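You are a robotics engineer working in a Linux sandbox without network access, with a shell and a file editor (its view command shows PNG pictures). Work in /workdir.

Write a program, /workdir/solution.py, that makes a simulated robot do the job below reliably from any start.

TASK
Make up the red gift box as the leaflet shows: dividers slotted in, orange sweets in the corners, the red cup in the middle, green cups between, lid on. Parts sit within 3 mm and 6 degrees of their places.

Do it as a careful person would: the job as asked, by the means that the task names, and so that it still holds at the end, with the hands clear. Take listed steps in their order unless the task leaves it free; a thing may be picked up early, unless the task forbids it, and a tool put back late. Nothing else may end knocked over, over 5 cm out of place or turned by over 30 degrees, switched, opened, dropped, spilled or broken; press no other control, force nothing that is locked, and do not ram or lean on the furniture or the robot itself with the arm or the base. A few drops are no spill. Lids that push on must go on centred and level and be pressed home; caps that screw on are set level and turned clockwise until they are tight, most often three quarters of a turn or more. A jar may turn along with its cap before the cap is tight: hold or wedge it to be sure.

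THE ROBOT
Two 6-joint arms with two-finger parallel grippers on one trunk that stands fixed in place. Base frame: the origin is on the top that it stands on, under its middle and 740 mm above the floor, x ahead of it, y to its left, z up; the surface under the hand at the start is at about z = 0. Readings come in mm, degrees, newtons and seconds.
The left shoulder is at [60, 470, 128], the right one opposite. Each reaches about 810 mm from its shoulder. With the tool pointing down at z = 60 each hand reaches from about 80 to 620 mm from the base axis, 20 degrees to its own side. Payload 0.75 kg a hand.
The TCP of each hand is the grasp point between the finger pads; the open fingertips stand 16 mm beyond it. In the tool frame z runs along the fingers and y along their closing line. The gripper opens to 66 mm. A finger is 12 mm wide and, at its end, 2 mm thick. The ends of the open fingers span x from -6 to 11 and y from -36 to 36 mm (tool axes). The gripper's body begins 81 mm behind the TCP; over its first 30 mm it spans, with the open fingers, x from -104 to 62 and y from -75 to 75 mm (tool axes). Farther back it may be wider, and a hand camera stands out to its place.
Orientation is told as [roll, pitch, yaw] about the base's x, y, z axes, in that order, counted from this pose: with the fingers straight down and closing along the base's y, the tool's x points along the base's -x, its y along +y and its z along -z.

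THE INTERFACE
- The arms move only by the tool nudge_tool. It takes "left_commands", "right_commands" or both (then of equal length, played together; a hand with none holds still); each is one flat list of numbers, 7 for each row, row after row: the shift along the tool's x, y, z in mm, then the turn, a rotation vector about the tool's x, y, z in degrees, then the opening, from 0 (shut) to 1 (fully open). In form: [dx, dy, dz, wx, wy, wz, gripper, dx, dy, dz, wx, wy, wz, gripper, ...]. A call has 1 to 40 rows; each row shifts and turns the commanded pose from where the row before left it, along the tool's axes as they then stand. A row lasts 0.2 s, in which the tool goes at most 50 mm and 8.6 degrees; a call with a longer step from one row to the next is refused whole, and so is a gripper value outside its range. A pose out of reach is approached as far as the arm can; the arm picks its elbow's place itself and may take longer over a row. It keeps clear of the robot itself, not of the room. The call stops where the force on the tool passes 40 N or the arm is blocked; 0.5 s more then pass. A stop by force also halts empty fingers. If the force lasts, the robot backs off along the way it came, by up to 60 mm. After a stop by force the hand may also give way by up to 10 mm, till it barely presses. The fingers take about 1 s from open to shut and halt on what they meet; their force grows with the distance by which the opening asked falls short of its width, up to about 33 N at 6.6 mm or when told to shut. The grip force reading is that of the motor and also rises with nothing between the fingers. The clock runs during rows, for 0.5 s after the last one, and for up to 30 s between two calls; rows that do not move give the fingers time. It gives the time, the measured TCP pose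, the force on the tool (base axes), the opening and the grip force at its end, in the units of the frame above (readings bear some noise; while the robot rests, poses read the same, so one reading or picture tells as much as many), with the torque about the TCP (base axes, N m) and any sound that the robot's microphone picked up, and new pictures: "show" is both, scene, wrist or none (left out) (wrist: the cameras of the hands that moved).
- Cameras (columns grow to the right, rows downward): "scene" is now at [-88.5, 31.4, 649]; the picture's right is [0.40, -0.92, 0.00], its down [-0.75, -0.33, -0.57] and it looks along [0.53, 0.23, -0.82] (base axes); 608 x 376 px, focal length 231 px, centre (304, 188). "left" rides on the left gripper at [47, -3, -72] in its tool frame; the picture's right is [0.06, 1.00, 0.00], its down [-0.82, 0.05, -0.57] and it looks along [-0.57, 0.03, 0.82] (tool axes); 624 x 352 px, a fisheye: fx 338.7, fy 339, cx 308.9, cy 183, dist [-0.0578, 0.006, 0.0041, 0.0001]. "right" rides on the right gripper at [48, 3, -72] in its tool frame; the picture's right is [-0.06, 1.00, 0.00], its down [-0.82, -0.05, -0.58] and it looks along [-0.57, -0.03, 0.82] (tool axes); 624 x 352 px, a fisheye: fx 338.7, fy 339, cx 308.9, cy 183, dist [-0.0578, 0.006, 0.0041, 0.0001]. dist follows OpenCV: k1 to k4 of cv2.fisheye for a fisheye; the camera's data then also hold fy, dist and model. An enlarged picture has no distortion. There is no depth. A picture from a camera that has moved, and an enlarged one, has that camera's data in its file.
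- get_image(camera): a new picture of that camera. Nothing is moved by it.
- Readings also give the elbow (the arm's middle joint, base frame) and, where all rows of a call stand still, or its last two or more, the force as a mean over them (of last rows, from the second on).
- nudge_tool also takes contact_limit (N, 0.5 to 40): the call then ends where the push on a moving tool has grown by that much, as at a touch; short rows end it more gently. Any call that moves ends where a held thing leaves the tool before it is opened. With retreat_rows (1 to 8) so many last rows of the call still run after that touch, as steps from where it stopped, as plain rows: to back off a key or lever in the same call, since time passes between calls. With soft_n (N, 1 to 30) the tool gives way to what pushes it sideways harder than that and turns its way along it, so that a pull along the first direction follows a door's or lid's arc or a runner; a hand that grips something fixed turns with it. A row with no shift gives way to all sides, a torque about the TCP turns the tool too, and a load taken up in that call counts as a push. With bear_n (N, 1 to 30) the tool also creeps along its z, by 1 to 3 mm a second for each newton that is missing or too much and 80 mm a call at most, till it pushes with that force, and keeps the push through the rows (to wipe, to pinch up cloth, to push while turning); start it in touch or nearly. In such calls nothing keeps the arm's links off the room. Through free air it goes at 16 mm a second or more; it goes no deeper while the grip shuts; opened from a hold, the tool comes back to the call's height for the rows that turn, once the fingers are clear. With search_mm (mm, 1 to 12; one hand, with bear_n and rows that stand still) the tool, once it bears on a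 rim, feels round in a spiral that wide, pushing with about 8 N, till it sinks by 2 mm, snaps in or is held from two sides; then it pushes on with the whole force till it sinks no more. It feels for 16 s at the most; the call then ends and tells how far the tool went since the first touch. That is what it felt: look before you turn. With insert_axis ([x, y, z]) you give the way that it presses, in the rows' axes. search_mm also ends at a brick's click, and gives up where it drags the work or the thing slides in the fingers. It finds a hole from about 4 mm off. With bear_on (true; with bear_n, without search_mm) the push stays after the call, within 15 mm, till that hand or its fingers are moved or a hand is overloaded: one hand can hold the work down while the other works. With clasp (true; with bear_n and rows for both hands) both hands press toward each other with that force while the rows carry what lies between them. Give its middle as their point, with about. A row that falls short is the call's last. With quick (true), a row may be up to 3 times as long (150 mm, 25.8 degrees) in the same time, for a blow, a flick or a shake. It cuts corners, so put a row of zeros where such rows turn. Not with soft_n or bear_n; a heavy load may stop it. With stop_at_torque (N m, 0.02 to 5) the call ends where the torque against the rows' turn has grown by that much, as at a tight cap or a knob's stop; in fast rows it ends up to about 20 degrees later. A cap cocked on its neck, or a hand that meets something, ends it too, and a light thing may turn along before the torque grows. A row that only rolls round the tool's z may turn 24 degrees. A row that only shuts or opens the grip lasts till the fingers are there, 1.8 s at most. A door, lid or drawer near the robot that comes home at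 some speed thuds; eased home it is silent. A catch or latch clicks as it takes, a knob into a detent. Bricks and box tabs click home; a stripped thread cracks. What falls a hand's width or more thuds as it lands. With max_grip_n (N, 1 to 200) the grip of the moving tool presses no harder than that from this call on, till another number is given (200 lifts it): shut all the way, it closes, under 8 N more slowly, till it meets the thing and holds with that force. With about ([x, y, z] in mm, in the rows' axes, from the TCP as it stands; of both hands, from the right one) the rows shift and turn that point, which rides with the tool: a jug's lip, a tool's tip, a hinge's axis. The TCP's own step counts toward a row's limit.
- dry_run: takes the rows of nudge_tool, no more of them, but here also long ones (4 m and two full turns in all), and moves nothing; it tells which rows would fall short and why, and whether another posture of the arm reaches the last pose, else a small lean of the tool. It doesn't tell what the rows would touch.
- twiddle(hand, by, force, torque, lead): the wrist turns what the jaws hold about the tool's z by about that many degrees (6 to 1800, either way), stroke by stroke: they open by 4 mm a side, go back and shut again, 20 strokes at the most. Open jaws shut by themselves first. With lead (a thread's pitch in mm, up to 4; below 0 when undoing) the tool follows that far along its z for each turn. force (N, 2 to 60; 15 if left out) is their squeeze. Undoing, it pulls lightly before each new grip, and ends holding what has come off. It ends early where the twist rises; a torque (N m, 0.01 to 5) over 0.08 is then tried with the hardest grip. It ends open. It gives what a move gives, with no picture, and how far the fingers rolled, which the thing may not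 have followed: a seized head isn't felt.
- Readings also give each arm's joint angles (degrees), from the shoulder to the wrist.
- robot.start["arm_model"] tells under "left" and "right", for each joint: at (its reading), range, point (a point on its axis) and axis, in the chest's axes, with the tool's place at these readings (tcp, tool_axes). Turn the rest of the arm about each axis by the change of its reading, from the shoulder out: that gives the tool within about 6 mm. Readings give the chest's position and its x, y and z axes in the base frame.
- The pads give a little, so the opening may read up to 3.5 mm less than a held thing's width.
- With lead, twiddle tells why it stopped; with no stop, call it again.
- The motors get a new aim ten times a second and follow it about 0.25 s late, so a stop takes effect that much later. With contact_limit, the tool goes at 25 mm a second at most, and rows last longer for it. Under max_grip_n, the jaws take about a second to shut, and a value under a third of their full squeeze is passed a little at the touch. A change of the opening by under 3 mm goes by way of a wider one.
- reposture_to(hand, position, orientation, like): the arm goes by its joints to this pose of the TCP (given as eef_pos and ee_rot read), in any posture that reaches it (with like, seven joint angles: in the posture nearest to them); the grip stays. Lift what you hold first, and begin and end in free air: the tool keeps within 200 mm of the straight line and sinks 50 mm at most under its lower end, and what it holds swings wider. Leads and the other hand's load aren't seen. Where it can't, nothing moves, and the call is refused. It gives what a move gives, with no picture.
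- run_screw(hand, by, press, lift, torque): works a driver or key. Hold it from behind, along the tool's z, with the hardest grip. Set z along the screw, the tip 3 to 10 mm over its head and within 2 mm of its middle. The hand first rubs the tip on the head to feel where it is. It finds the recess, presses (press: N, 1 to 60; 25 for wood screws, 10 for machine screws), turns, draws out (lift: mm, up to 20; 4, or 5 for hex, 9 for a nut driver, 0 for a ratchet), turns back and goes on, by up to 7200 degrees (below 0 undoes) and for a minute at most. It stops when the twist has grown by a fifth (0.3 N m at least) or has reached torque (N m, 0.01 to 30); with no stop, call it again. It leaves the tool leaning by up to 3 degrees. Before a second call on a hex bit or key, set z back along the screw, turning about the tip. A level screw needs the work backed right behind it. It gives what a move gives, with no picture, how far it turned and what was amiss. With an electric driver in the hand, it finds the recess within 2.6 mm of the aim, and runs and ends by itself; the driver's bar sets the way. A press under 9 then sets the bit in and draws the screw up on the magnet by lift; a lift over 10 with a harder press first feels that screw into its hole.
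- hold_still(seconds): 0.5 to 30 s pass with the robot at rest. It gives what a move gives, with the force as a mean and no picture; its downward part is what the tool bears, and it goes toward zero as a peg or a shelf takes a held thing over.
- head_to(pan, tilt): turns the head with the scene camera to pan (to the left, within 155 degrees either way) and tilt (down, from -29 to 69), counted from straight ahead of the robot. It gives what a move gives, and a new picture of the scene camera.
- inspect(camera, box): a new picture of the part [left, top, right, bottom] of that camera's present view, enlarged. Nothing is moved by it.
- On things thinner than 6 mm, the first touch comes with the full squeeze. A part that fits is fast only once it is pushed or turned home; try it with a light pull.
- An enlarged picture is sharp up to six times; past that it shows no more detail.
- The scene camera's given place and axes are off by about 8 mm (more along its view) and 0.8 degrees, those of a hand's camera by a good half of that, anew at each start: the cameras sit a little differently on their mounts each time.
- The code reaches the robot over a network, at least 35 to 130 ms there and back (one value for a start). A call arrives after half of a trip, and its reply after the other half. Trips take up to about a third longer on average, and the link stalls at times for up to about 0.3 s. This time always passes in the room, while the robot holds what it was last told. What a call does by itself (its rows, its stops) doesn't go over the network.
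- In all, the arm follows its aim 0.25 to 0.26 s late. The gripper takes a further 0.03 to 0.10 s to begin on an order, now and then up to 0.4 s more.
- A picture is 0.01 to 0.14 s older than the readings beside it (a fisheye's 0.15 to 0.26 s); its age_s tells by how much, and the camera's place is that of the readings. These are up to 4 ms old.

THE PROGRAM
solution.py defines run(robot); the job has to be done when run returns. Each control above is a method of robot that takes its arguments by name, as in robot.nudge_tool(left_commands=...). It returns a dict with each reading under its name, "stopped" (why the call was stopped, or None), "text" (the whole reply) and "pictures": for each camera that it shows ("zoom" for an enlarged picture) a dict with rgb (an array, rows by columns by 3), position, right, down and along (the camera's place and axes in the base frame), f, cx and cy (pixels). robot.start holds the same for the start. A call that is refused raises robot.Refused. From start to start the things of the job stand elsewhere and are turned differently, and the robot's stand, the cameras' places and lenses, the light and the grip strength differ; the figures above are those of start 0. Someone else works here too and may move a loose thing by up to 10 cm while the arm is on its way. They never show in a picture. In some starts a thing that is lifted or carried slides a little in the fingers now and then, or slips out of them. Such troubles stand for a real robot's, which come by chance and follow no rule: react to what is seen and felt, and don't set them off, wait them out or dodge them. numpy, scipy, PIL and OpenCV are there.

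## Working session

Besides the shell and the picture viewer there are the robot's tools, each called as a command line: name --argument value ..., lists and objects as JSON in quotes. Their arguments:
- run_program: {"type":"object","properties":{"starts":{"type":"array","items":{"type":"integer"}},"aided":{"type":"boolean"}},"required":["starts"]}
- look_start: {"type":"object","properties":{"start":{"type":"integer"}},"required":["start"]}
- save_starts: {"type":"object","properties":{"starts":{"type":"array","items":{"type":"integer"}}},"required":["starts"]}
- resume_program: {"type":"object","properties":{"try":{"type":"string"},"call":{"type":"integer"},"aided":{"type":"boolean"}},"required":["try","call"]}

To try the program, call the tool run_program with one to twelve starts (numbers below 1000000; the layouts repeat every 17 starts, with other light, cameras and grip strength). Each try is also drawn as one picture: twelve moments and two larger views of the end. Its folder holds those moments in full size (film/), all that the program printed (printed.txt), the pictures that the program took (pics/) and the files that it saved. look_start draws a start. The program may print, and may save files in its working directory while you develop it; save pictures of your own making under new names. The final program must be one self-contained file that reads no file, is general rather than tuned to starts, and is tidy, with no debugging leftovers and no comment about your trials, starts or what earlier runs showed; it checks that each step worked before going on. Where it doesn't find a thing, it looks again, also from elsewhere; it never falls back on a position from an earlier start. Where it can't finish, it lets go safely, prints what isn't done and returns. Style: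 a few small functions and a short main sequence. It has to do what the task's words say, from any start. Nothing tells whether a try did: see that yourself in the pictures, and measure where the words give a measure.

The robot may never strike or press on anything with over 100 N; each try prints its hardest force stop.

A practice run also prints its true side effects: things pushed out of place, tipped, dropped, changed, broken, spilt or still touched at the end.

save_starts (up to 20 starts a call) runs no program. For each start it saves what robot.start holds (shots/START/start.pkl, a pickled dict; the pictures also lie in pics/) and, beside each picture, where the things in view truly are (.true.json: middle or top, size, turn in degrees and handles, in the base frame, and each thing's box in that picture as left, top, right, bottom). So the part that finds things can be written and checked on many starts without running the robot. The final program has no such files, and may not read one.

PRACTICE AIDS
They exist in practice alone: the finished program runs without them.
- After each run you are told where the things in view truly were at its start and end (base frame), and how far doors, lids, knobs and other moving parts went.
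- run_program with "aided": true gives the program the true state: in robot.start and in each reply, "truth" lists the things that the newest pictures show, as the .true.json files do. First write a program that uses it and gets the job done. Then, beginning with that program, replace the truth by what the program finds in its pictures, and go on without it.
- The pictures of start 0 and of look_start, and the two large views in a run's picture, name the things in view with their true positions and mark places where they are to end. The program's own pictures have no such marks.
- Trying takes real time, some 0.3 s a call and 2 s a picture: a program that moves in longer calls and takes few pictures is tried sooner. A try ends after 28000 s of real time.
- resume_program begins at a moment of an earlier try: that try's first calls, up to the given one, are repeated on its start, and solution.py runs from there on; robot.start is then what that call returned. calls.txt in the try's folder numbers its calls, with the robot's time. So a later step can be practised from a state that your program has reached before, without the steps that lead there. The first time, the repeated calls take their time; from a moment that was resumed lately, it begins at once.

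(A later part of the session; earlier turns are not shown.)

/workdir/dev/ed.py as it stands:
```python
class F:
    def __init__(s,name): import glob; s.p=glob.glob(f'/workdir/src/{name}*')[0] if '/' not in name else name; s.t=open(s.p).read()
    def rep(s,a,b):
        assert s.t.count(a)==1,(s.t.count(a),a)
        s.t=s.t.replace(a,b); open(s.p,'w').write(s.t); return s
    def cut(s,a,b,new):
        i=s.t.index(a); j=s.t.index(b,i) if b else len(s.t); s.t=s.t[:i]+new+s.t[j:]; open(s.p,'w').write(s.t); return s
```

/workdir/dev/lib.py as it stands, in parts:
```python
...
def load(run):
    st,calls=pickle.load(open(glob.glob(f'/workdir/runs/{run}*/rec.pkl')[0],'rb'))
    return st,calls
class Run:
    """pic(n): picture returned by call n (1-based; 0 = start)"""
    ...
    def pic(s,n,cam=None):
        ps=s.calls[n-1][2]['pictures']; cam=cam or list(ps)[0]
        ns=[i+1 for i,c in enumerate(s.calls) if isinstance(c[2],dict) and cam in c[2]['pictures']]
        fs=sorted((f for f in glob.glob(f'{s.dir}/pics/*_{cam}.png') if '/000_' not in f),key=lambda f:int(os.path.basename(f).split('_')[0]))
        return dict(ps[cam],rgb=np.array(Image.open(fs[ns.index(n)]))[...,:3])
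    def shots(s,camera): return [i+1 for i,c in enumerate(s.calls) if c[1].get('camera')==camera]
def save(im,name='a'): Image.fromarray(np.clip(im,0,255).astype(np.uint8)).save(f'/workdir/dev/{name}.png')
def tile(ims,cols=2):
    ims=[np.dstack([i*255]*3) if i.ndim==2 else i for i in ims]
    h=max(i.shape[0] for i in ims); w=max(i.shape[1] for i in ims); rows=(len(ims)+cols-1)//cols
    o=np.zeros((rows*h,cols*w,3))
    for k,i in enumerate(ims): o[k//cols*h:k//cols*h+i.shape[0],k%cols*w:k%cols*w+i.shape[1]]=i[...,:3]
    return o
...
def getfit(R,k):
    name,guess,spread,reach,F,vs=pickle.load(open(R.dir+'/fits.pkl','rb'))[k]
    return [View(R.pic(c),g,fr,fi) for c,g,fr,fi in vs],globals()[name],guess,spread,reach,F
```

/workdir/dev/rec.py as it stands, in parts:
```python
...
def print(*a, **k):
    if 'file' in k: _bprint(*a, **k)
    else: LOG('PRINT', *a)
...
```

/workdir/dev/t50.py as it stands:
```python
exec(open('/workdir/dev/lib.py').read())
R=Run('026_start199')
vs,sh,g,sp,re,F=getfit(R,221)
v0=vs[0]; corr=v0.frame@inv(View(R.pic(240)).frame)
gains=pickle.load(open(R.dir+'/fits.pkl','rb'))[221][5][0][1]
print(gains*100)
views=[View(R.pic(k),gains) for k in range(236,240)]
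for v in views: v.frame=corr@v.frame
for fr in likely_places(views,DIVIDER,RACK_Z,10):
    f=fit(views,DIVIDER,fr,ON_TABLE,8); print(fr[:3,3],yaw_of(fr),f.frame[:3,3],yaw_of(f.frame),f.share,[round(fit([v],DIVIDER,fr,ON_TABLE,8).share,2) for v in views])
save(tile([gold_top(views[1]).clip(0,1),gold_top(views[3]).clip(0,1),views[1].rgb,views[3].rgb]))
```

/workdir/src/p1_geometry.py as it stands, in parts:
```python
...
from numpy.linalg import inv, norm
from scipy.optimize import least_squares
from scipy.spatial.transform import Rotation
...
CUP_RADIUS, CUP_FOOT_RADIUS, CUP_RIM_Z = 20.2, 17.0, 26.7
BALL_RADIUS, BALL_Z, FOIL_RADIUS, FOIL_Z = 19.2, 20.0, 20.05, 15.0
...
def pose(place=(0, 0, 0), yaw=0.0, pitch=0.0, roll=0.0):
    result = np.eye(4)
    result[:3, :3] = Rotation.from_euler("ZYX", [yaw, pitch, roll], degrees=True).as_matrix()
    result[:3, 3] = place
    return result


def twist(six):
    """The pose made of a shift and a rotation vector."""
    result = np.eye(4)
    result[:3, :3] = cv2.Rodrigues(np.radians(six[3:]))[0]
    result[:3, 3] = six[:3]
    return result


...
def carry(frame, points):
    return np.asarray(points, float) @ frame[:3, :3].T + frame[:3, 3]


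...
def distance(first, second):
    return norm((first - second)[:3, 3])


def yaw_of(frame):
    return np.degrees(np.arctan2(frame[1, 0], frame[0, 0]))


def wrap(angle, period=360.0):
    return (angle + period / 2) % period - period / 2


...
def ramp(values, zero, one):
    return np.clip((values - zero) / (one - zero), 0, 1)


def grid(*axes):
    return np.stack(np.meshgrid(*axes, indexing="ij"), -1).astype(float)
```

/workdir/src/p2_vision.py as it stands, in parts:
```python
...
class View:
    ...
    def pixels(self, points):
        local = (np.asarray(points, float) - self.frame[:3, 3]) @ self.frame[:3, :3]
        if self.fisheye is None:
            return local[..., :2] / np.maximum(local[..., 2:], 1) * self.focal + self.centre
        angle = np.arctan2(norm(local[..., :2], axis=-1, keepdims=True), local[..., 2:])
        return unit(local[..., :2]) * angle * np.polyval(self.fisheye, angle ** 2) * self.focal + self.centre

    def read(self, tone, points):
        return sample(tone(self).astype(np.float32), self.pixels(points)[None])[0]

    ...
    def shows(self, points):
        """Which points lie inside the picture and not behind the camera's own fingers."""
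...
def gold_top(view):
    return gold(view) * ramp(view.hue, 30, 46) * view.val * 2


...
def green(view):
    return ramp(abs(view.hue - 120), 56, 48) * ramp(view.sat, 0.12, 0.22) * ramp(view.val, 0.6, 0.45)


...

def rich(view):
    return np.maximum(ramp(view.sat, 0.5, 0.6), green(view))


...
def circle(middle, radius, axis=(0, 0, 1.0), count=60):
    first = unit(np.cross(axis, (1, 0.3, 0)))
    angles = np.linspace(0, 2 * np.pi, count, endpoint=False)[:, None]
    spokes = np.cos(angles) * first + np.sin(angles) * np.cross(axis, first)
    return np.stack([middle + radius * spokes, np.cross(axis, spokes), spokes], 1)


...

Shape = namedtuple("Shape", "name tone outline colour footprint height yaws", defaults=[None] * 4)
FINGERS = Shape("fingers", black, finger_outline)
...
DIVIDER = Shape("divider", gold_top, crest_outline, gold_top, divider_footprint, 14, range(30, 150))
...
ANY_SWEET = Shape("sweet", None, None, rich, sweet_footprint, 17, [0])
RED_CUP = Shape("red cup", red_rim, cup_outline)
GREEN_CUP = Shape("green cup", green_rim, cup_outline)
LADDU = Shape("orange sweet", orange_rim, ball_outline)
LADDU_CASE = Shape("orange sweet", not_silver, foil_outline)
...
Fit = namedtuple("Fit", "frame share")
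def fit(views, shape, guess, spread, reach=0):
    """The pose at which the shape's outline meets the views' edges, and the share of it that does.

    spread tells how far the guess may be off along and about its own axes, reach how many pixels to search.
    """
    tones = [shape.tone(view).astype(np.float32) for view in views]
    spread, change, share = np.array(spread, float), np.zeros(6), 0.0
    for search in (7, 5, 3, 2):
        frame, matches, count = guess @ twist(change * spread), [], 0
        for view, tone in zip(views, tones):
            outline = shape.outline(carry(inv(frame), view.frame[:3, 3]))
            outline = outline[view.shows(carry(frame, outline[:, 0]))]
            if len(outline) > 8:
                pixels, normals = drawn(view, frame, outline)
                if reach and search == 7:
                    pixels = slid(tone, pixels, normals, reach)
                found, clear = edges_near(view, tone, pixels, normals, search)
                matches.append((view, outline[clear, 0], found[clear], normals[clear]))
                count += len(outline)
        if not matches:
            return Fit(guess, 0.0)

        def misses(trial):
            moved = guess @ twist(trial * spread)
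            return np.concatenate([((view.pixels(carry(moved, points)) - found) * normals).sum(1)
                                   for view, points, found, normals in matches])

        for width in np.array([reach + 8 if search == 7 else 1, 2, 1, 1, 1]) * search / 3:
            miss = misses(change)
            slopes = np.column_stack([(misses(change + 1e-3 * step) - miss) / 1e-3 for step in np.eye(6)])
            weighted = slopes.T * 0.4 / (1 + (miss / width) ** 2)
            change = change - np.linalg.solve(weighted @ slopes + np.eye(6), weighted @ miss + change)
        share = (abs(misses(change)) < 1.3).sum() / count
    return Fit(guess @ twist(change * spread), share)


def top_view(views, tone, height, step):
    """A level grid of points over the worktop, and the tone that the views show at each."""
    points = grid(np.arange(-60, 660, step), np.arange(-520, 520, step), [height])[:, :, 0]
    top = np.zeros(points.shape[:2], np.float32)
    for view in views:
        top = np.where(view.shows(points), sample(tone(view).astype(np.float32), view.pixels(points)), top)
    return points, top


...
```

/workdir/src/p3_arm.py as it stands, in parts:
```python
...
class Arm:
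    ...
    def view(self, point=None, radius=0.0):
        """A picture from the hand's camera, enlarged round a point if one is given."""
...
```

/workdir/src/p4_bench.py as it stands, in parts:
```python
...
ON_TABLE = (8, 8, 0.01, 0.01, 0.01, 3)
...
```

View /workdir/dev/a.png

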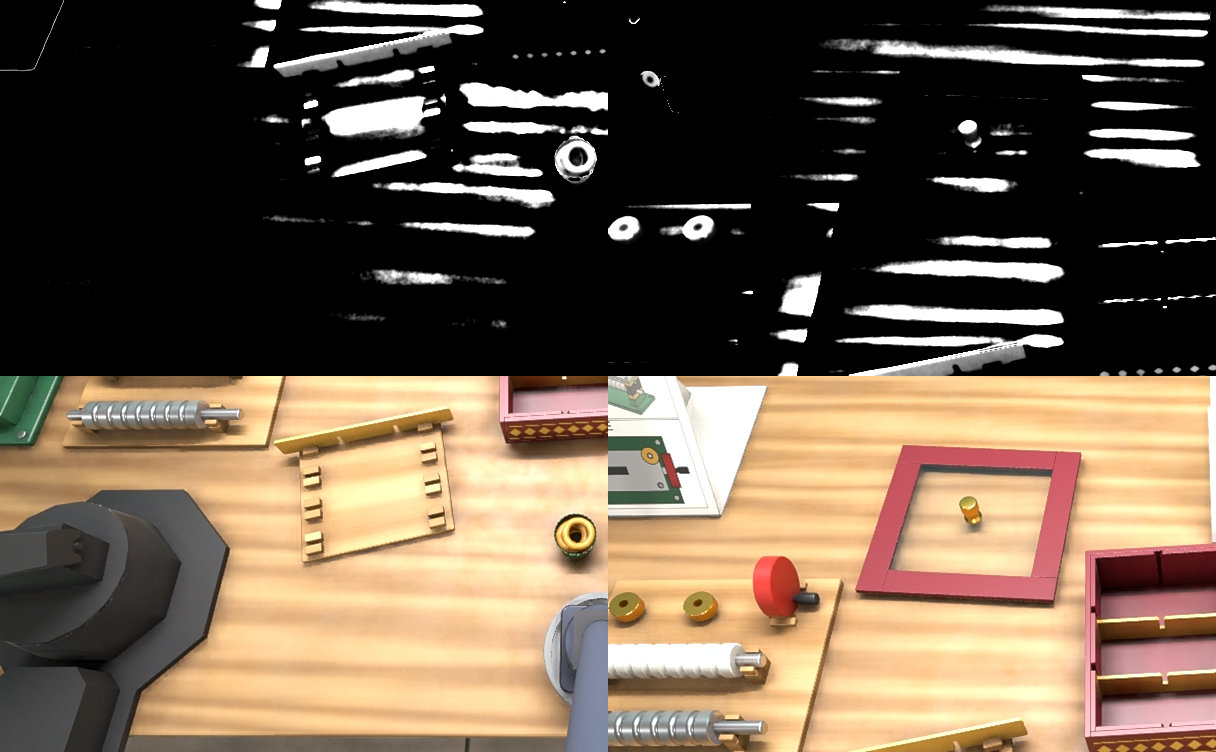

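```bash
cd /workdir && cat >> dev/t50.py <<'E'
v=views[1]
fr=fit(views,DIVIDER,pose((217,240,22),102),ON_TABLE,8); print(fr.share,fr.frame[:3,3])
P=carry(fr.frame,grid(np.arange(-85,86,10),[0],[14]).reshape(-1,3))
for vv in (views[1],views[3]):
  for p in vv.pixels(P)[vv.shows(P)].round().astype(int): c=vv.rgb[p[1],p[0]]; print('crest',c,'%.2f'%(c[2]/c[1]),vv.hue[p[1],p[0]].round(),vv.sat[p[1],p[0]].round(2))
for p in [(380,120),(520,100),(480,195),(400,12),(470,231),(255,40)]: c=v.rgb[p[1],p[0]]; print('wood',c,'%.2f'%(c[2]/c[1]),v.hue[p[1],p[0]].round(),v.sat[p[1],p[0]].round(2))
m=(gold_top(views[3])>0.5); m[:,:150]=0; m[330:]=0; m[190:,460:]=0
c=views[3].rgb[m]; print(np.percentile(c[:,0],[1,10,50]),100*np.percentile(c[:,2]/c[:,1],[1,5,50,95]))
E
python3 dev/t50.py | tail -42
```

```text
[386. 514.  22.] 89.99999999999999 [386.8 499.   22. ] 89.28565052509285 0.7887323943661971 [0.0, 0.0, 0.0, np.float64(0.79)]
[268. 196.  22.] 89.99999999999999 [268.6 205.7  22. ] 90.05839228111398 0.5612244897959183 [0.0, np.float64(0.6), 0.0, np.float64(0.52)]
[212. 266.  22.] 102.0 [211.8 266.5  22. ] 102.52467606054296 0.8137931034482758 [0.0, np.float64(0.81), 0.0, np.float64(0.98)]
[128.   4.  22.] 86.0 [127.1  -4.   22. ] 83.70167101609496 0.5423728813559322 [np.float64(0.56), np.float64(0.61), 0.0, 0.0]
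[310. 210.  22.] 86.0 [308.4 210.7  22. ] 86.55065538209135 0.4489795918367347 [0.0, 0.0, 0.0, np.float64(0.45)]
0.91875 [218.  238.4  22. ]
crest [255.  256.4 218.6] 0.85 60.0 0.16
crest [255.  256.4 222.7] 0.87 60.0 0.14
crest [255.  256.4 219.6] 0.86 60.0 0.15
crest [255.  256.4 218.6] 0.85 59.0 0.16
crest [255.  256.4 210.3] 0.82 58.0 0.19
crest [255.  256.4 213.4] 0.83 60.0 0.17
crest [255.  256.4 214.4] 0.84 60.0 0.17
crest [255.  256.4 211.3] 0.82 60.0 0.18
crest [255.  256.4 194.6] 0.76 60.0 0.24
crest [255.  256.4 197.8] 0.77 59.0 0.23
crest [255.  256.4 196.7] 0.77 60.0 0.24
crest [255.  256.4 192.6] 0.75 60.0 0.25
crest [255.  256.4 181.1] 0.71 58.0 0.3
crest [255.  256.4 186.3] 0.73 58.0 0.28
crest [255.  255.4 182.2] 0.71 58.0 0.29
crest [255.  256.4 179. ] 0.70 58.0 0.31
crest [255.  256.4 169.7] 0.66 58.0 0.34
crest [196.  157.9 107.2] 0.68 34.0 0.44
crest [255.  256.4 222.7] 0.87 61.0 0.14
crest [255.  256.4 231.1] 0.90 62.0 0.11
crest [255.  256.4 226.9] 0.89 61.0 0.13
crest [255.  256.4 214.4] 0.84 59.0 0.18
crest [255.  256.4 222.7] 0.87 61.0 0.14
crest [255.  256.4 216.5] 0.84 60.0 0.16
crest [255.  256.4 214.4] 0.84 61.0 0.17
crest [255.  256.4 205. ] 0.80 60.0 0.2
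crest [255.  256.4 207.1] 0.81 61.0 0.2
crest [255.  256.4 201.9] 0.79 60.0 0.21
crest [255.  256.4 191.5] 0.75 60.0 0.26
wood [255.  256.4 196.7] 0.77 61.0 0.24
wood [255.  254.4 210.3] 0.83 58.0 0.17
wood [253.  231.3 179. ] 0.77 42.0 0.29
wood [255.  242.3 185.3] 0.76 49.0 0.27
wood [254.  233.3 174.9] 0.75 44.0 0.31
wood [243.  189.  130.1] 0.69 32.0 0.46
[224. 254. 255.] [53.6 71.1 74.4 78.3]
```

```bash
cd /workdir && cat dev/slips.py; python3 dev/slips.py 019 020 022 023 024 026 2>&1 | cut -c1-220 | tail -50; cat dev/x_drop.py dev/x_drop1.py dev/t44.py
```

```text
exec(open('/workdir/dev/lib.py').read())
for run in sorted(sum((glob.glob('/workdir/runs/%s*'%a) for a in sys.argv[1:]),[])):
    R=Run(os.path.basename(run))
    for i,(n,kw,r) in enumerate(R.calls):
        if isinstance(r,dict) and r.get('stopped'):
            sd='left' if 'left_commands' in kw else 'right'
            j=max(k for k in range(i) if 'max_grip_n' in R.calls[k][1]); g=R.calls[j][2]
            p=np.array(r[sd+'_eef_pos']); T=[t for c in R.calls[i:i+14] for t in (c[2].get('truth') or [])]
            t=min(T[::-1],key=lambda t:norm(t['centre'][:2]-p[:2])+('box' in t['name'] or 'tray' in t['name'])*99,default=None)
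            print(run[-7:],i+1,sd[0],r['stopped'][11:55],'gap',g[sd+'_finger_gap'],'F',g[sd+'_grip_force'],'dt %.1f'%(r['time_s']-g['time_s']),'calls',i-j,'d',p-g[sd+'_eef_pos'],'at',p[:2],'->',t and (t['name'][-6:],t['centre'],t['tilt']))
start19 625 l row 6 (left hand): the held thing left the t gap 39.9 F 8.1 dt 1.6 calls 1 d [ 0.9 -0.7 24.1] at [123.8 -13.1] -> (' laddu', [126.0, 2.0, 19.0], 0)
start26 541 l row 12 (left hand): the held thing left the  gap 17.2 F 32.5 dt 2.8 calls 1 d [ 0.   0.2 72.2] at [508.4 222.6] -> None
start51 562 l row 9 (left hand): the held thing left the t gap 35.9 F 9.4 dt 2.4 calls 1 d [ 1.7 -4.2 57.7] at [166.   86.8] -> (' laddu', [151.0, 90.0, 19.0], 0)
start51 582 l row 4 (left hand): the held thing left the t gap 40.0 F 9.7 dt 1.4 calls 1 d [ 1.2 -3.4 18.9] at [166.4  88.3] -> (' laddu', [150.0, 90.0, 19.0], 0)
start51 715 l row 5 (left hand): the held thing left the t gap 39.8 F 8.9 dt 1.5 calls 1 d [ 1.6 -3.9 24.2] at [165.7  86.5] -> (' laddu', [149.0, 88.0, 19.0], 0)
start52 287 r row 10 (right hand): the held thing left the gap 40.4 F 8.3 dt 5.2 calls 2 d [-34.9 267.1  62.6] at [361.5 -24. ] -> None
start52 600 r row 11 (right hand): the held thing left the gap 39.9 F 8.7 dt 2.7 calls 1 d [ 0.7  1.8 68.2] at [195.2 -22.8] -> (' laddu', [184.0, -36.0, 19.0], 0)
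start57 386 r row 8 (right hand): the held thing left the  gap 40.0 F 8.6 dt 2.1 calls 1 d [ 2.2  2.5 49.6] at [ 317.4 -296.9] -> (' rings', [316.0, -311.0, 20.0], 0)
start59 483 l row 12 (left hand): the held thing left the  gap 35.8 F 7.8 dt 3.0 calls 1 d [-0.7 -1.6 81.9] at [155.3  94.9] -> (' laddu', [145.0, 98.0, 19.0], 0)
start62 444 l row 4 (left hand): the held thing left the t gap 39.9 F 8.3 dt 1.2 calls 1 d [ 0.5 -2.6 17. ] at [66.5 83. ] -> (' laddu', [50.0, 80.0, 19.0], 0)
start62 643 r row 1 (right hand): the held thing left the  gap 55.9 F 0.0 dt 5.8 calls 4 d [ -2.3  -1.2 -38. ] at [ 345.7 -173.6] -> (' laddu', [360.0, -206.0, 23.0], 0)
start72 439 r row 1 (right hand): the held thing left the  gap 56.0 F 0.0 dt 7.5 calls 5 d [ -2.6  -0.8 -34.2] at [ 235.7 -105. ] -> (' laddu', [233.0, -139.0, 23.0], 0)
start72 565 l row 10 (left hand): the held thing left the  gap 17.2 F 33.1 dt 2.4 calls 1 d [ 1.2 -0.7 60.1] at [514.4 284.9] -> ('ow lid', [511.0, 290.0, 17.0], 0)
start77 551 r row 9 (right hand): the held thing left the  gap 35.6 F 7.9 dt 5.0 calls 2 d [-43.3 183.3  80.4] at [ 411.4 -237.2] -> (' laddu', [391.0, -247.0, 23.0], 0)
start88 312 r row 4 (right hand): the force on the tool pa gap 55.6 F 0.1 dt 6.9 calls 5 d [  5.3   3.  -30.9] at [ 426.7 -468.7] -> (' coils', [430.0, -479.0, 16.0], 0)
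start88 337 r row 4 (right hand): the force on the tool pa gap 55.4 F 0.1 dt 11.3 calls 8 d [ -1.1   0.1 -36.1] at [ 425.2 -471.1] -> (' coils', [430.0, -479.0, 16.0], 0)
start88 361 r row 4 (right hand): the force on the tool pa gap 55.7 F 0.2 dt 10.0 calls 7 d [  1.   -1.5 -35.7] at [ 426.8 -470.6] -> (' coils', [430.0, -479.0, 16.0], 0)
start88 389 r row 1 (right hand): the force on the tool pa gap 55.8 F 0.1 dt 14.5 calls 11 d [ -0.7  -2.6 -35.5] at [ 425.1 -473.5] -> (' coils', [430.0, -479.0, 16.0], 0)
start88 414 r row 4 (right hand): the force on the tool pa gap 55.6 F 0.0 dt 11.3 calls 8 d [ -0.7  -2.2 -35.9] at [ 425.3 -472.2] -> (' coils', [430.0, -479.0, 16.0], 0)
start88 456 r row 4 (right hand): the force on the tool pa gap 55.9 F 0.1 dt 8.3 calls 6 d [  3.2   3.  -32.6] at [ 427.8 -468.4] -> (' coils', [433.0, -479.0, 16.0], 0)
start90 448 r row 4 (right hand): the held thing left the  gap 39.9 F 8.1 dt 1.3 calls 1 d [ 1.8  3.4 17.9] at [ 120.7 -335.5] -> (' rings', [110.0, -353.0, 16.0], 0)
start91 450 r row 7 (right hand): the held thing left the  gap 40.1 F 11.1 dt 4.7 calls 2 d [  0.2 168.   85.1] at [376.7 -62.9] -> ('ivider', [345.0, -30.0, 20.0], 180)
start93 580 r row 10 (right hand): the held thing left the gap 35.8 F 9.1 dt 5.7 calls 2 d [ 58.2 207.6  85.9] at [173.4 -53.9] -> (' laddu', [135.0, -112.0, 19.0], 0)
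start95 523 r row 1 (right hand): the held thing left the  gap 56.0 F 0.1 dt 4.8 calls 3 d [  0.2  -1.3 -36. ] at [ 320.7 -162.9] -> (' laddu', [314.0, -189.0, 23.0], 0)
tart128 280 r row 7 (right hand): the held thing left the  gap 40.7 F 8.2 dt 4.8 calls 2 d [  1.5 168.8 102.3] at [ 384.6 -137.9] -> None
tart131 511 r row 3 (right hand): the held thing left the  gap 39.7 F 8.9 dt 1.1 calls 1 d [0.6 0.9 7.9] at [ 230.6 -151.8] -> (' laddu', [222.0, -173.0, 23.0], 0)
tart148 316 r row 5 (right hand): the held thing left the  gap 40.6 F 8.2 dt 4.5 calls 2 d [76.1 64.4 74.6] at [224.2 -62.1] -> None
tart166 447 r row 11 (right hand): the held thing left the gap 40.7 F 8.8 dt 5.5 calls 2 d [ 0.6  0.6 88.7] at [ 307.3 -161.8] -> (' laddu', [288.0, -148.0, 23.0], 112)
tart166 516 r row 7 (right hand): the held thing left the  gap 36.5 F 8.6 dt 2.6 calls 1 d [-0.1 -1.9 45.7] at [403.1 -45.7] -> (' laddu', [401.0, -58.0, 25.0], 0)
tart196 520 r row 4 (right hand): the held thing left the  gap 35.9 F 8.1 dt 10.8 calls 7 d [  7.1 132.5  43.1] at [316.4 -59.5] -> (' laddu', [308.0, -65.0, 25.0], 0)
tart196 584 r row 4 (right hand): the force on the tool pa gap 36.1 F 7.7 dt 26.2 calls 16 d [194.   45.5  36.5] at [315.5 -60.1] -> (' laddu', [316.0, -64.0, 103.0], 33)
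tart196 601 r row 4 (right hand): the force on the tool pa gap 36.1 F 7.7 dt 54.0 calls 33 d [200.2  35.7  34.8] at [321.7 -69.9] -> (' laddu', [322.0, -74.0, 103.0], 37)
tart196 619 r row 4 (right hand): the force on the tool pa gap 36.1 F 7.7 dt 83.8 calls 51 d [202.3  26.3  33.9] at [323.8 -79.3] -> (' laddu', [324.0, -83.0, 104.0], 38)
tart196 634 r row 4 (right hand): the force on the tool pa gap 36.1 F 7.7 dt 108.8 calls 66 d [205.4  21.2  33.7] at [326.9 -84.4] -> (' laddu', [327.0, -89.0, 105.0], 38)
tart196 653 r row 4 (right hand): the force on the tool pa gap 36.1 F 7.7 dt 139.6 calls 85 d [212.1  12.7  33. ] at [333.6 -92.9] -> (' laddu', [335.0, -98.0, 104.0], 39)

_rng = np.random.default_rng()
def drop_on_way(bench, arm, hand):
    """practice only: open the fingers at a random row of the swing that lies over the box"""
    play = arm.play
    def cut(path, **k):
        over = [i for i, j in enumerate(path) if abs((inv(bench.box) @ arm.hand_at(j, arm.errors))[:2, 3]).max() < 110 and distance(arm.hand_at(j, arm.errors), arm.hand_at(path[-1], arm.errors)) > 8]
        i = _rng.choice(over) if over else len(path) - 2
        tools = [arm.forward(j) for j in [arm.aim, *path[:i + 3]]]
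        rows = [[*untwist(inv(a) @ b), 0 if n < i else 1] for n, (a, b) in enumerate(zip(tools, tools[1:]))]
        arm.readings.update(arm.robot.nudge_tool(**{arm.side + "_commands": np.ravel(rows[:40]).tolist()})); arm.held = None; arm.opening = FULL_GAP; arm.restart(); play([arm.aim] * 2)
    arm.lift(TRAVEL_Z - arm.hand[2, 3]); arm.play = cut
    try: arm.swing(raised(hand, max(0, TRAVEL_Z - hand[2, 3])))
    finally: del arm.play
def log_box(bench):
    T = bench.robot.get_image(camera='scene').get('truth') or []
    for tb in [t for t in T if t['name'] == 'red gift box']:
        B = inv(pose((*tb['centre'][:2], 0), wrap(tb['yaw'], 90)))
        LOG('INBOX', *['%s(%d,%d,%d t%d)' % (t['name'].split()[-1][0], *carry(B, t['centre']), t['tilt']) for t in T if ('laddu' in t['name'] or 'cup of' in t['name']) and abs(carry(B, t['centre'])[:2]).max() < 140])

def put_sweet(bench, kind, cell):
    bench.park(); bench.box_view()
    takers = [arm for arm in bench.arms if cell_hold(arm, kind, bench.box, cell) is not None]
    for _ in range(3):
        for arm in takers:
            if arm.held is not None:
                drop_on_way(bench, arm, raised(bench.box @ cell @ cell_hold(arm, kind, bench.box, cell), 58)); bench.park(); bench.box_view(); return log_box(bench)
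        fetch_sweet(bench, kind, takers)
def put_lid(bench): pass
exec(open('/workdir/dev/lib.py').read())
ims=[]
for run in sorted(glob.glob('/workdir/runs/%s*'%sys.argv[1])):
    R=Run(os.path.basename(run)); prev=set(); out=[]; cs=[]
    for l in open(run+'/log.txt'):
        if 'INBOX' in l:
            cur=l.split('INBOX')[1].replace(' t','t').split(); P=lambda s:np.array(eval(s[1:].replace('t',',')))
            out.append(' '.join(c for c in cur if not any(norm(P(c)-P(p))<4 for p in prev))); prev=cur; cs.append(int(l[1:].split(']')[0])-1)
    print(run[-7:],' | '.join(out)); ims+=[cv2.resize(R.pic(c)['rgb'],(400,330)) for c in (cs[len(cs)//2],cs[-1])]
save(tile(ims,4))
```

```bash
cd /workdir && awk -F'[][]' '$2>=505 && $2<=600' runs/026_start196/log.txt | cut -c1-200 | head -70
```

```text
[507]   fit#372 orange sweet 0.98 [2.3 1.0 2.3 -0.0 0.0 0.0] at [302.5 -187.2 4.2] true 302 -194 23 y55 t0
[510]     settle 2 [0.6 0.1 0.0] at [302.0 -189.0 44.4]
[512]     settle 2 [-0.2 -0.1 1.1] at [302.0 -189.0 24.4]
[513]     grip right 35.9
[517]   fit#373 box 0.85 [1.2 1.1 -0.9 0.2 -0.1 -0.2] at [261.3 13.2 -0.9] true 262 5 26 y-95 t0
[517]   fit#374 orange sweet 0.91 [0.2 -0.7 -5.7 0.0 0.0 -0.0] at [311.8 -51.1 56.6] true 313 -58 76 y105 t1
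[521] PRINT orange sweet: stopped in row 4 (right hand): the held thing left the tool; the commanded pose is now the measured one
[531]   fit#376 box 0.89 [-0.9 -1.4 0.1 -0.3 -0.1 -0.1] at [259.0 10.9 0.1] true 262 5 26 y-95 t0
[531]   fit#377 orange sweet 0.98 [-6.1 -6.7 0.2 0.0 -0.0 0.0] at [305.8 -59.2 6.7] true 308 -65 25 y104 t0
[531]   fit#378 orange sweet 0.97 [-0.8 -0.3 -0.0 0.0 -0.0 -0.0] at [305.0 -59.5 6.7] true 308 -65 25 y104 t0
[536]     settle 4 [-0.4 -1.2 3.7] at [307.3 -59.6 48.0]
[545]     settle 9 [-0.9 -1.5 5.9] at [307.3 -59.6 28.0]
[546]     grip left 29.1
[550]   fit#379 box 0.49 [8.2 -1.5 0.7 0.2 0.8 0.9] at [268.1 10.0 0.7] true 269 -12 26 y-94 t0
[550]   fit#380 orange sweet 0.27 [-9.7 -5.2 0.0 0.0 -0.0 -0.0] at [312.8 -57.5 5.9] true 317 -82 25 y106 t0
[550]   fit#381 orange sweet 0.25 [-0.1 0.2 -0.1 -0.0 -0.0 -0.0] at [312.7 -57.3 5.8] true 317 -82 25 y106 t0
[550] PRINT orange sweet: no upright orange sweet shows at its cell
[559]   sweets o448,-417 o106,-93
[562]   fit#388 orange sweet 0.93 [1.8 -2.4 -1.5 0.0 0.0 -0.0] at [107.9 -96.1 0.3] true 110 -101 19 y-178 t0
[564]     settle 1 [0.0 0.6 0.7] at [106.1 -96.6 40.6]
[567]     settle 3 [0.9 -0.4 0.7] at [106.1 -96.6 20.6]
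[568]     grip right 36.1
[572]   fit#389 box 0.91 [-0.3 -12.7 -0.3 0.2 0.3 0.1] at [266.6 -5.0 -0.3] true 269 -12 26 y-94 t0
[572]   fit#390 orange sweet 1.00 [-2.5 -0.7 -0.7 0.0 -0.0 -0.0] at [324.1 -58.9 61.1] true 326 -66 80 y-56 t0
[581]     settle 9 [-1.9 1.9 3.4] at [322.0 -56.0 58.4]
[585] PRINT orange sweet: stopped in row 4 (right hand): the force on the tool passed its limit at 48 N (the readings are from after the stop); the commanded pose is now the measured one
[593]   fit#392 box 0.88 [0.4 -1.0 0.6 0.4 -0.1 -0.2] at [272.2 0.6 0.6] true 273 -19 26 y-94 t0
[593]   fit#393 orange sweet 0.61 [-1.5 -0.8 -1.4 0.0 -0.0 -0.0] at [327.8 -61.1 58.5] true 329 -80 78 y-52 t33
[598]     settle 5 [-1.5 0.1 2.6] at [326.2 -63.1 59.2]
```

```bash
cd /workdir && cat > dev/t51.py <<'E'
exec(open('/workdir/dev/lib.py').read())
R=Run('026_start148'); R2=Run('026_start166')
print([c for c in R2.shots('right') if c>540][:8],[c for c in R2.shots('scene') if c>450][:12])
ims=[R.pic(460)['rgb'],R.pic(454)['rgb']]
c=[c for c in R2.shots('scene') if c>450]
ims+=[R2.pic(c[3])['rgb'],R2.pic(R2.shots('right')[-2])['rgb']]
save(tile(ims,2))
E
python3 dev/t51.py; python3 - <<'E'
import json,glob
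f=sorted(glob.glob('/workdir/shots/*/pics/*scene.true.json'))[0]
d=json.load(open(f))
for t in (d if isinstance(d,list) else d.get('things',d)):
    if any(k in str(t) for k in ('laddu','cup of','tray')): print(t)
E
```

```text
[563, 572, 578, 596, 598, 600, 615, 617] [455, 456, 457, 458, 459, 484, 485, 486, 487, 488, 524, 556]
{'name': 'orange laddu', 'centre': [272.0, -95.0, 23.0], 'size': [42.0, 41.0, 38.0], 'yaw': -43.0, 'tilt': 0, 'foot_top_z': [4.0, 42.0], 'box': [388, 225, 403, 240]}
{'name': 'orange laddu', 'centre': [189.0, -241.0, 19.0], 'size': [42.0, 41.0, 38.0], 'yaw': 164.0, 'tilt': 0, 'foot_top_z': [0.0, 38.0], 'box': [436, 273, 455, 290]}
{'name': 'orange laddu', 'centre': [271.0, -209.0, 23.0], 'size': [42.0, 41.0, 38.0], 'yaw': -175.0, 'tilt': 0, 'foot_top_z': [4.0, 42.0], 'box': [428, 241, 445, 256]}
{'name': 'orange laddu', 'centre': [399.0, -49.0, 23.0], 'size': [42.0, 41.0, 38.0], 'yaw': -144.0, 'tilt': 0, 'foot_top_z': [4.0, 42.0], 'box': [383, 187, 396, 200]}
{'name': 'cup of fried rings', 'centre': [82.0, 102.0, 16.0], 'size': [42.0, 41.0, 32.0], 'yaw': -165.0, 'tilt': 0, 'foot_top_z': [0.0, 33.0], 'box': [299, 256, 315, 274]}
{'name': 'cup of fried rings', 'centre': [344.0, -207.0, 20.0], 'size': [42.0, 41.0, 32.0], 'yaw': -34.0, 'tilt': 0, 'foot_top_z': [4.0, 37.0], 'box': [431, 218, 448, 234]}
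{'name': 'cup of fried rings', 'centre': [413.0, -121.0, 20.0], 'size': [42.0, 41.0, 32.0], 'yaw': 33.0, 'tilt': 0, 'foot_top_z': [4.0, 37.0], 'box': [405, 191, 421, 205]}
{'name': 'cup of fried rings', 'centre': [188.0, -117.0, 16.0], 'size': [42.0, 41.0, 32.0], 'yaw': 165.0, 'tilt': 0, 'foot_top_z': [0.0, 33.0], 'box': [389, 253, 406, 270]}
{'name': 'cup of fried coils', 'centre': [417.0, -206.0, 20.0], 'size': [42.0, 41.0, 32.0], 'yaw': 107.0, 'tilt': 0, 'foot_top_z': [4.0, 36.0], 'box': [433, 199, 450, 213]}
{'name': 'square steel tray', 'centre': [342.0, -134.0, 6.0], 'size': [215.0, 215.0, 12.0], 'yaw': -89.0, 'tilt': 0, 'foot_top_z': [0.0, 12.0], 'box': [370, 183, 452, 265]}
```

View /workdir/dev/a.png

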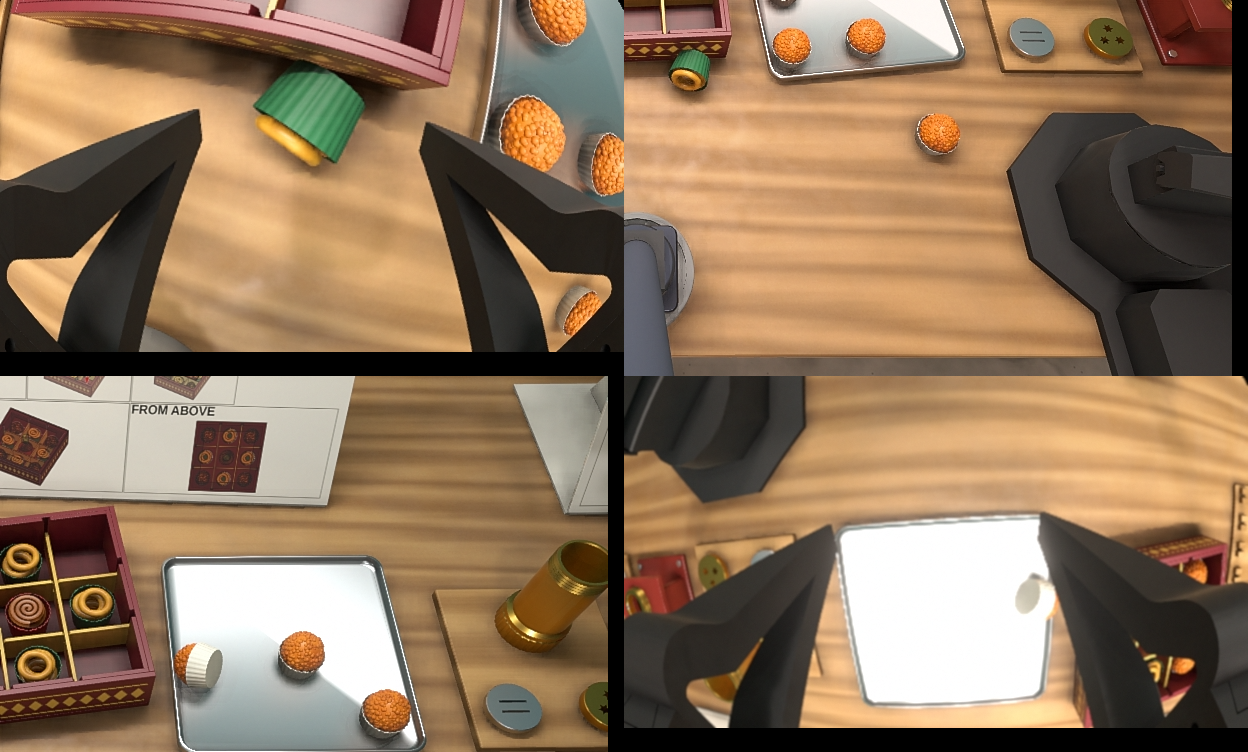

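```bash
cd /workdir && cp -r src dev/src_026 && python3 dev/t44.py 025; python3 -c "import scipy,cv2;print(scipy.__version__,cv2.__version__)"; nproc
```

```text
start86 c(56,-119,25t50) | r(-7,-65,26t82) | r(0,-116,26t74) |  | r(-5,8,29t147) | l(-57,-116,25t36) r(15,-116,26t73) | l(11,-22,54t68) r(-2,9,30t139) | l(-49,-52,26t103) | l(-33,-66,59t65)
start95 c(48,-51,25t82) | r(-53,-132,25t20) |  | r(24,-117,28t9) | r(-7,-68,26t82) |  |  | l(-32,-29,53t0) | l(-118,-81,19t0)
start96 c(39,-112,20t87) |  | r(37,-14,50t0) | r(107,-114,19t171) c(34,-113,20t82) | r(-118,-21,16t0) | l(-118,18,19t0) |  | l(-92,-26,71t0) | l(-4,-117,24t20) c(48,-115,19t82)
start99 c(59,-116,15t0) |  | r(-9,-68,24t82) | r(49,-115,47t0) | r(-44,-122,15t180) | l(-137,-34,18t0) l(-49,-61,24t149) r(-3,-67,24t82) | l(57,-109,82t0) | l(-54,-7,24t111) | l(-128,-53,18t0)
1.16.1 4.12.0
2
```

View /workdir/dev/a.png

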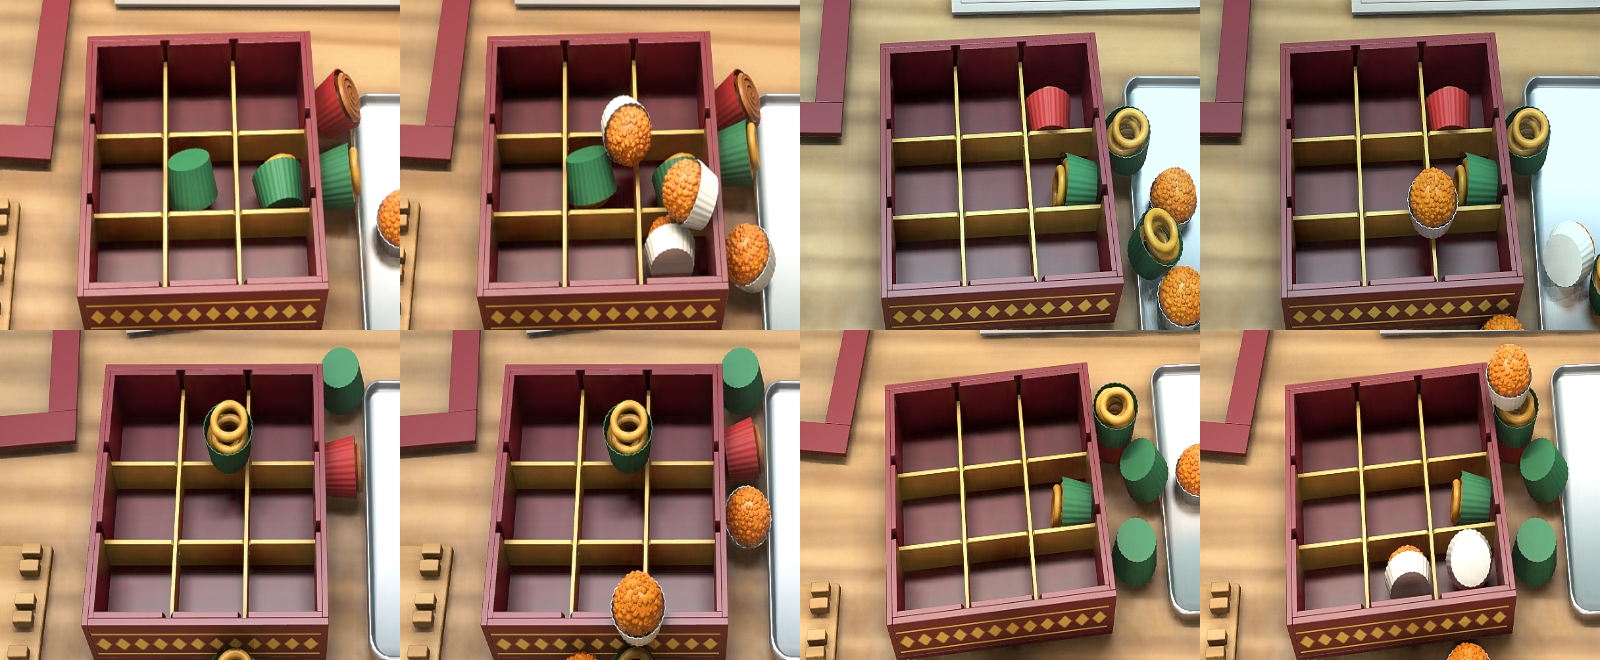

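```bash
cd /workdir && python3 - <<'E'
exec(open('/workdir/dev/ed.py').read())
F('p1').rep("from scipy.optimize import least_squares","from scipy.optimize import differential_evolution, least_squares").rep('''def grid(*axes):
    return np.stack(np.meshgrid(*axes, indexing="ij"), -1).astype(float)
''','''def grid(*axes):
    return np.stack(np.meshgrid(*axes, indexing="ij"), -1).astype(float)


def search(score, bounds):
    """The highest score within plus or minus these bounds, and where it is."""
    best = differential_evolution(lambda trial: -score(trial), np.outer(bounds, (-1, 1)), "rand1bin", maxiter=70,
                                  popsize=12, mutation=(0.3, 0.8), recombination=0.9, polish=False, seed=0)
    return -best.fun, best.x
''')
F('p2').rep('''def rich(view):''','''def green_paper(view):
    return np.maximum(green(view), ramp(abs(view.hue - 140), 40, 30) * ramp(view.sat, 0.25, 0.35))


def red_paper(view):
    return ramp(abs(view.hue - 2), 10, 7) * ramp(view.sat, 0.5, 0.6)


def white_paper(view):
    return ramp(view.sat, 0.3, 0.2) * ramp(view.val, 0.35, 0.5) * ramp(view.sat * (view.hue > 120), 0.08, 0.04)


def rich(view):''').rep('''Shape = namedtuple("Shape", "name tone outline colour footprint height yaws", defaults=[None] * 4)''','''def turned_body(*rings):
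    """Points that span a convex body, from the heights and radii of its rings."""
    return np.vstack([circle((0, 0, z), radius, count=20)[:, 0] for z, radius in rings])


CUP = turned_body((0, CUP_FOOT_RADIUS), (CUP_RIM_Z, CUP_RADIUS))
FILLING = turned_body((CUP_RIM_Z, 16), (30, 15), (32, 12))
CASE = turned_body((0, 15.5), (FOIL_Z, FOIL_RADIUS))
BALL = turned_body(*((z, np.sqrt(BALL_RADIUS ** 2 - (z - BALL_Z) ** 2)) for z in (FOIL_Z, 22, 29, 35, 38)))

Shape = namedtuple("Shape", "name tone outline colour footprint height yaws parts", defaults=[None] * 5)''').rep('''RED_CUP = Shape("red cup", red_rim, cup_outline)
GREEN_CUP = Shape("green cup", green_rim, cup_outline)
LADDU = Shape("orange sweet", orange_rim, ball_outline)''','''RED_CUP = Shape("red cup", red_rim, cup_outline, parts=[(CUP, red_paper), (FILLING, brown)])
GREEN_CUP = Shape("green cup", green_rim, cup_outline, parts=[(CUP, green_paper), (FILLING, pastry)])
LADDU = Shape("orange sweet", orange_rim, ball_outline, parts=[(CASE, white_paper), (BALL, orange)])''').rep('''def top_view(views, tone, height, step):''','''def fit_colours(views, kind, guess, shift, turn):
    """The pose, however tipped, at which a sweet's paper and filling cover most of their colours in the views.

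    It lies within this shift and turn of the guess. Later views count more.
    """
    tones = [[cv2.resize(tone(view).astype(np.float32), None, None, 0.25, 0.25, cv2.INTER_AREA)
              for _, tone in kind.parts] for view in views]
    middle = pose((0, 0, 18))

    def moved(change):
        return pose(change[:3]) @ guess @ middle @ twist(np.r_[0, 0, 0, change[3:], 0]) @ inv(middle)

    def cover(view, paper, filling, frame):
        parts = np.zeros(paper.shape, np.uint8)
        from_above = carry(inv(frame), view.frame[:3, 3])[2] > CUP_RIM_Z
        for part in (0, 1) if from_above else (1, 0):
            corners = 4 * (view.pixels(carry(frame, kind.parts[part][0])) - 1.5)
            cv2.fillConvexPoly(parts, cv2.convexHull(corners.astype(np.int32)), part + 1, shift=4)
        area = view.focal.prod() * (9 / distance(guess @ middle, view.frame)) ** 2
        return (2 * np.r_[paper[parts == 1], filling[parts == 2]] - 1).sum() / area

    def score(change):
        covers = [cover(view, *tone, moved(change)) for view, tone in zip(views, tones)]
        return np.average(covers, weights=2 ** np.arange(len(views)))

    share, change = search(score, (*shift, turn, turn))
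    return Fit(moved(change), share)


def top_view(views, tone, height, step):''')
F('p2').rep("for search in (7, 5, 3, 2):","for band in (7, 5, 3, 2):").rep("if reach and search == 7:","if reach and band == 7:").rep("normals, search)","normals, band)").rep("[reach + 8 if search == 7 else 1, 2, 1, 1, 1]) * search / 3","[reach + 8 if band == 7 else 1, 2, 1, 1, 1]) * band / 3")
E
cat > dev/t52.py <<'E'
exec(open('/workdir/dev/lib.py').read())
import time
KN={'cup of fried coils':RED_CUP,'cup of fried rings':GREEN_CUP,'orange laddu':LADDU}
def paint(v,kind,F,im):
    for (P,_),col in zip(kind.parts,((0,255,255),(255,0,255))):
        cv2.polylines(im,[cv2.convexHull((v.pixels(carry(F,P))*16).astype(np.int32))],True,col,1,cv2.LINE_AA,4)
    return im
def crop(v,im,p,r=32):
    u=v.pixels(p); h=int(r*v.focal[0]/norm(p-v.frame[:3,3])); return cv2.resize(cv2.getRectSubPix(im.astype(np.float32),(2*h,2*h),tuple(map(float,u))),(130,130))
if __name__=='__main__':
  ims=[]
  for run in sorted(glob.glob('/workdir/runs/025*')):
    R=Run(os.path.basename(run)); fs=pickle.load(open(R.dir+'/fits.pkl','rb')); prev=[]
    for l in open(run+'/log.txt'):
        if 'INBOX' not in l: continue
        c=int(l[1:].split(']')[0])-1; k=[i for i,f in enumerate(fs) if f[5][0][0]==c][-1]; (v,),_,_,_,_,box=getfit(R,k)
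        T=R.calls[c][2]['truth']; tb=[t for t in T if t['name']=='red gift box'][0]
        M=box@inv(pose((*tb['centre'][:2],0),yaw_of(box)+wrap(tb['yaw']-yaw_of(box),90)))
        for t in T:
            p=carry(M,t['centre'])
            if t['name'] in KN and abs(carry(inv(box),p)[:2]).max()<120 and not any(norm(p-q)<25 for q in prev):
                prev.append(p); kind=KN[t['name']]; t0=time.time()
                f=fit_colours([v],kind,pose(p+(5,-5,-18)),(15,15,4),180)
                print(len(ims)//2,kind.name[0],'%.2f'%f.share,carry(f.frame,(0,0,17))-p,'tilt %d vs %d'%(np.degrees(np.arccos(f.frame[2,2])),t['tilt']),'%.1fs'%(time.time()-t0))
                ims+=[crop(v,paint(v,kind,f.frame,v.rgb.copy()),p),crop(v,255*np.dstack([kind.parts[1][1](v),kind.parts[0][1](v),0*v.val]),p)]
  save(tile(ims,12))
E
python3 dev/t52.py
```

```text
Traceback (most recent call last):
TypeError: search.<locals>.<lambda>() takes 1 positional argument but 9 were given

The above exception was the direct cause of the following exception:

Traceback (most recent call last):
  File "/workdir/dev/t52.py", line 23, in <module>
    f=fit_colours([v],kind,pose(p+(5,-5,-18)),(15,15,4),180)
  File "<string>", line 473, in fit_colours
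  File "<string>", line 86, in search
RuntimeError: The map-like callable must be of the form f(func, iterable), returning a sequence of numbers the same length as 'iterable'
```

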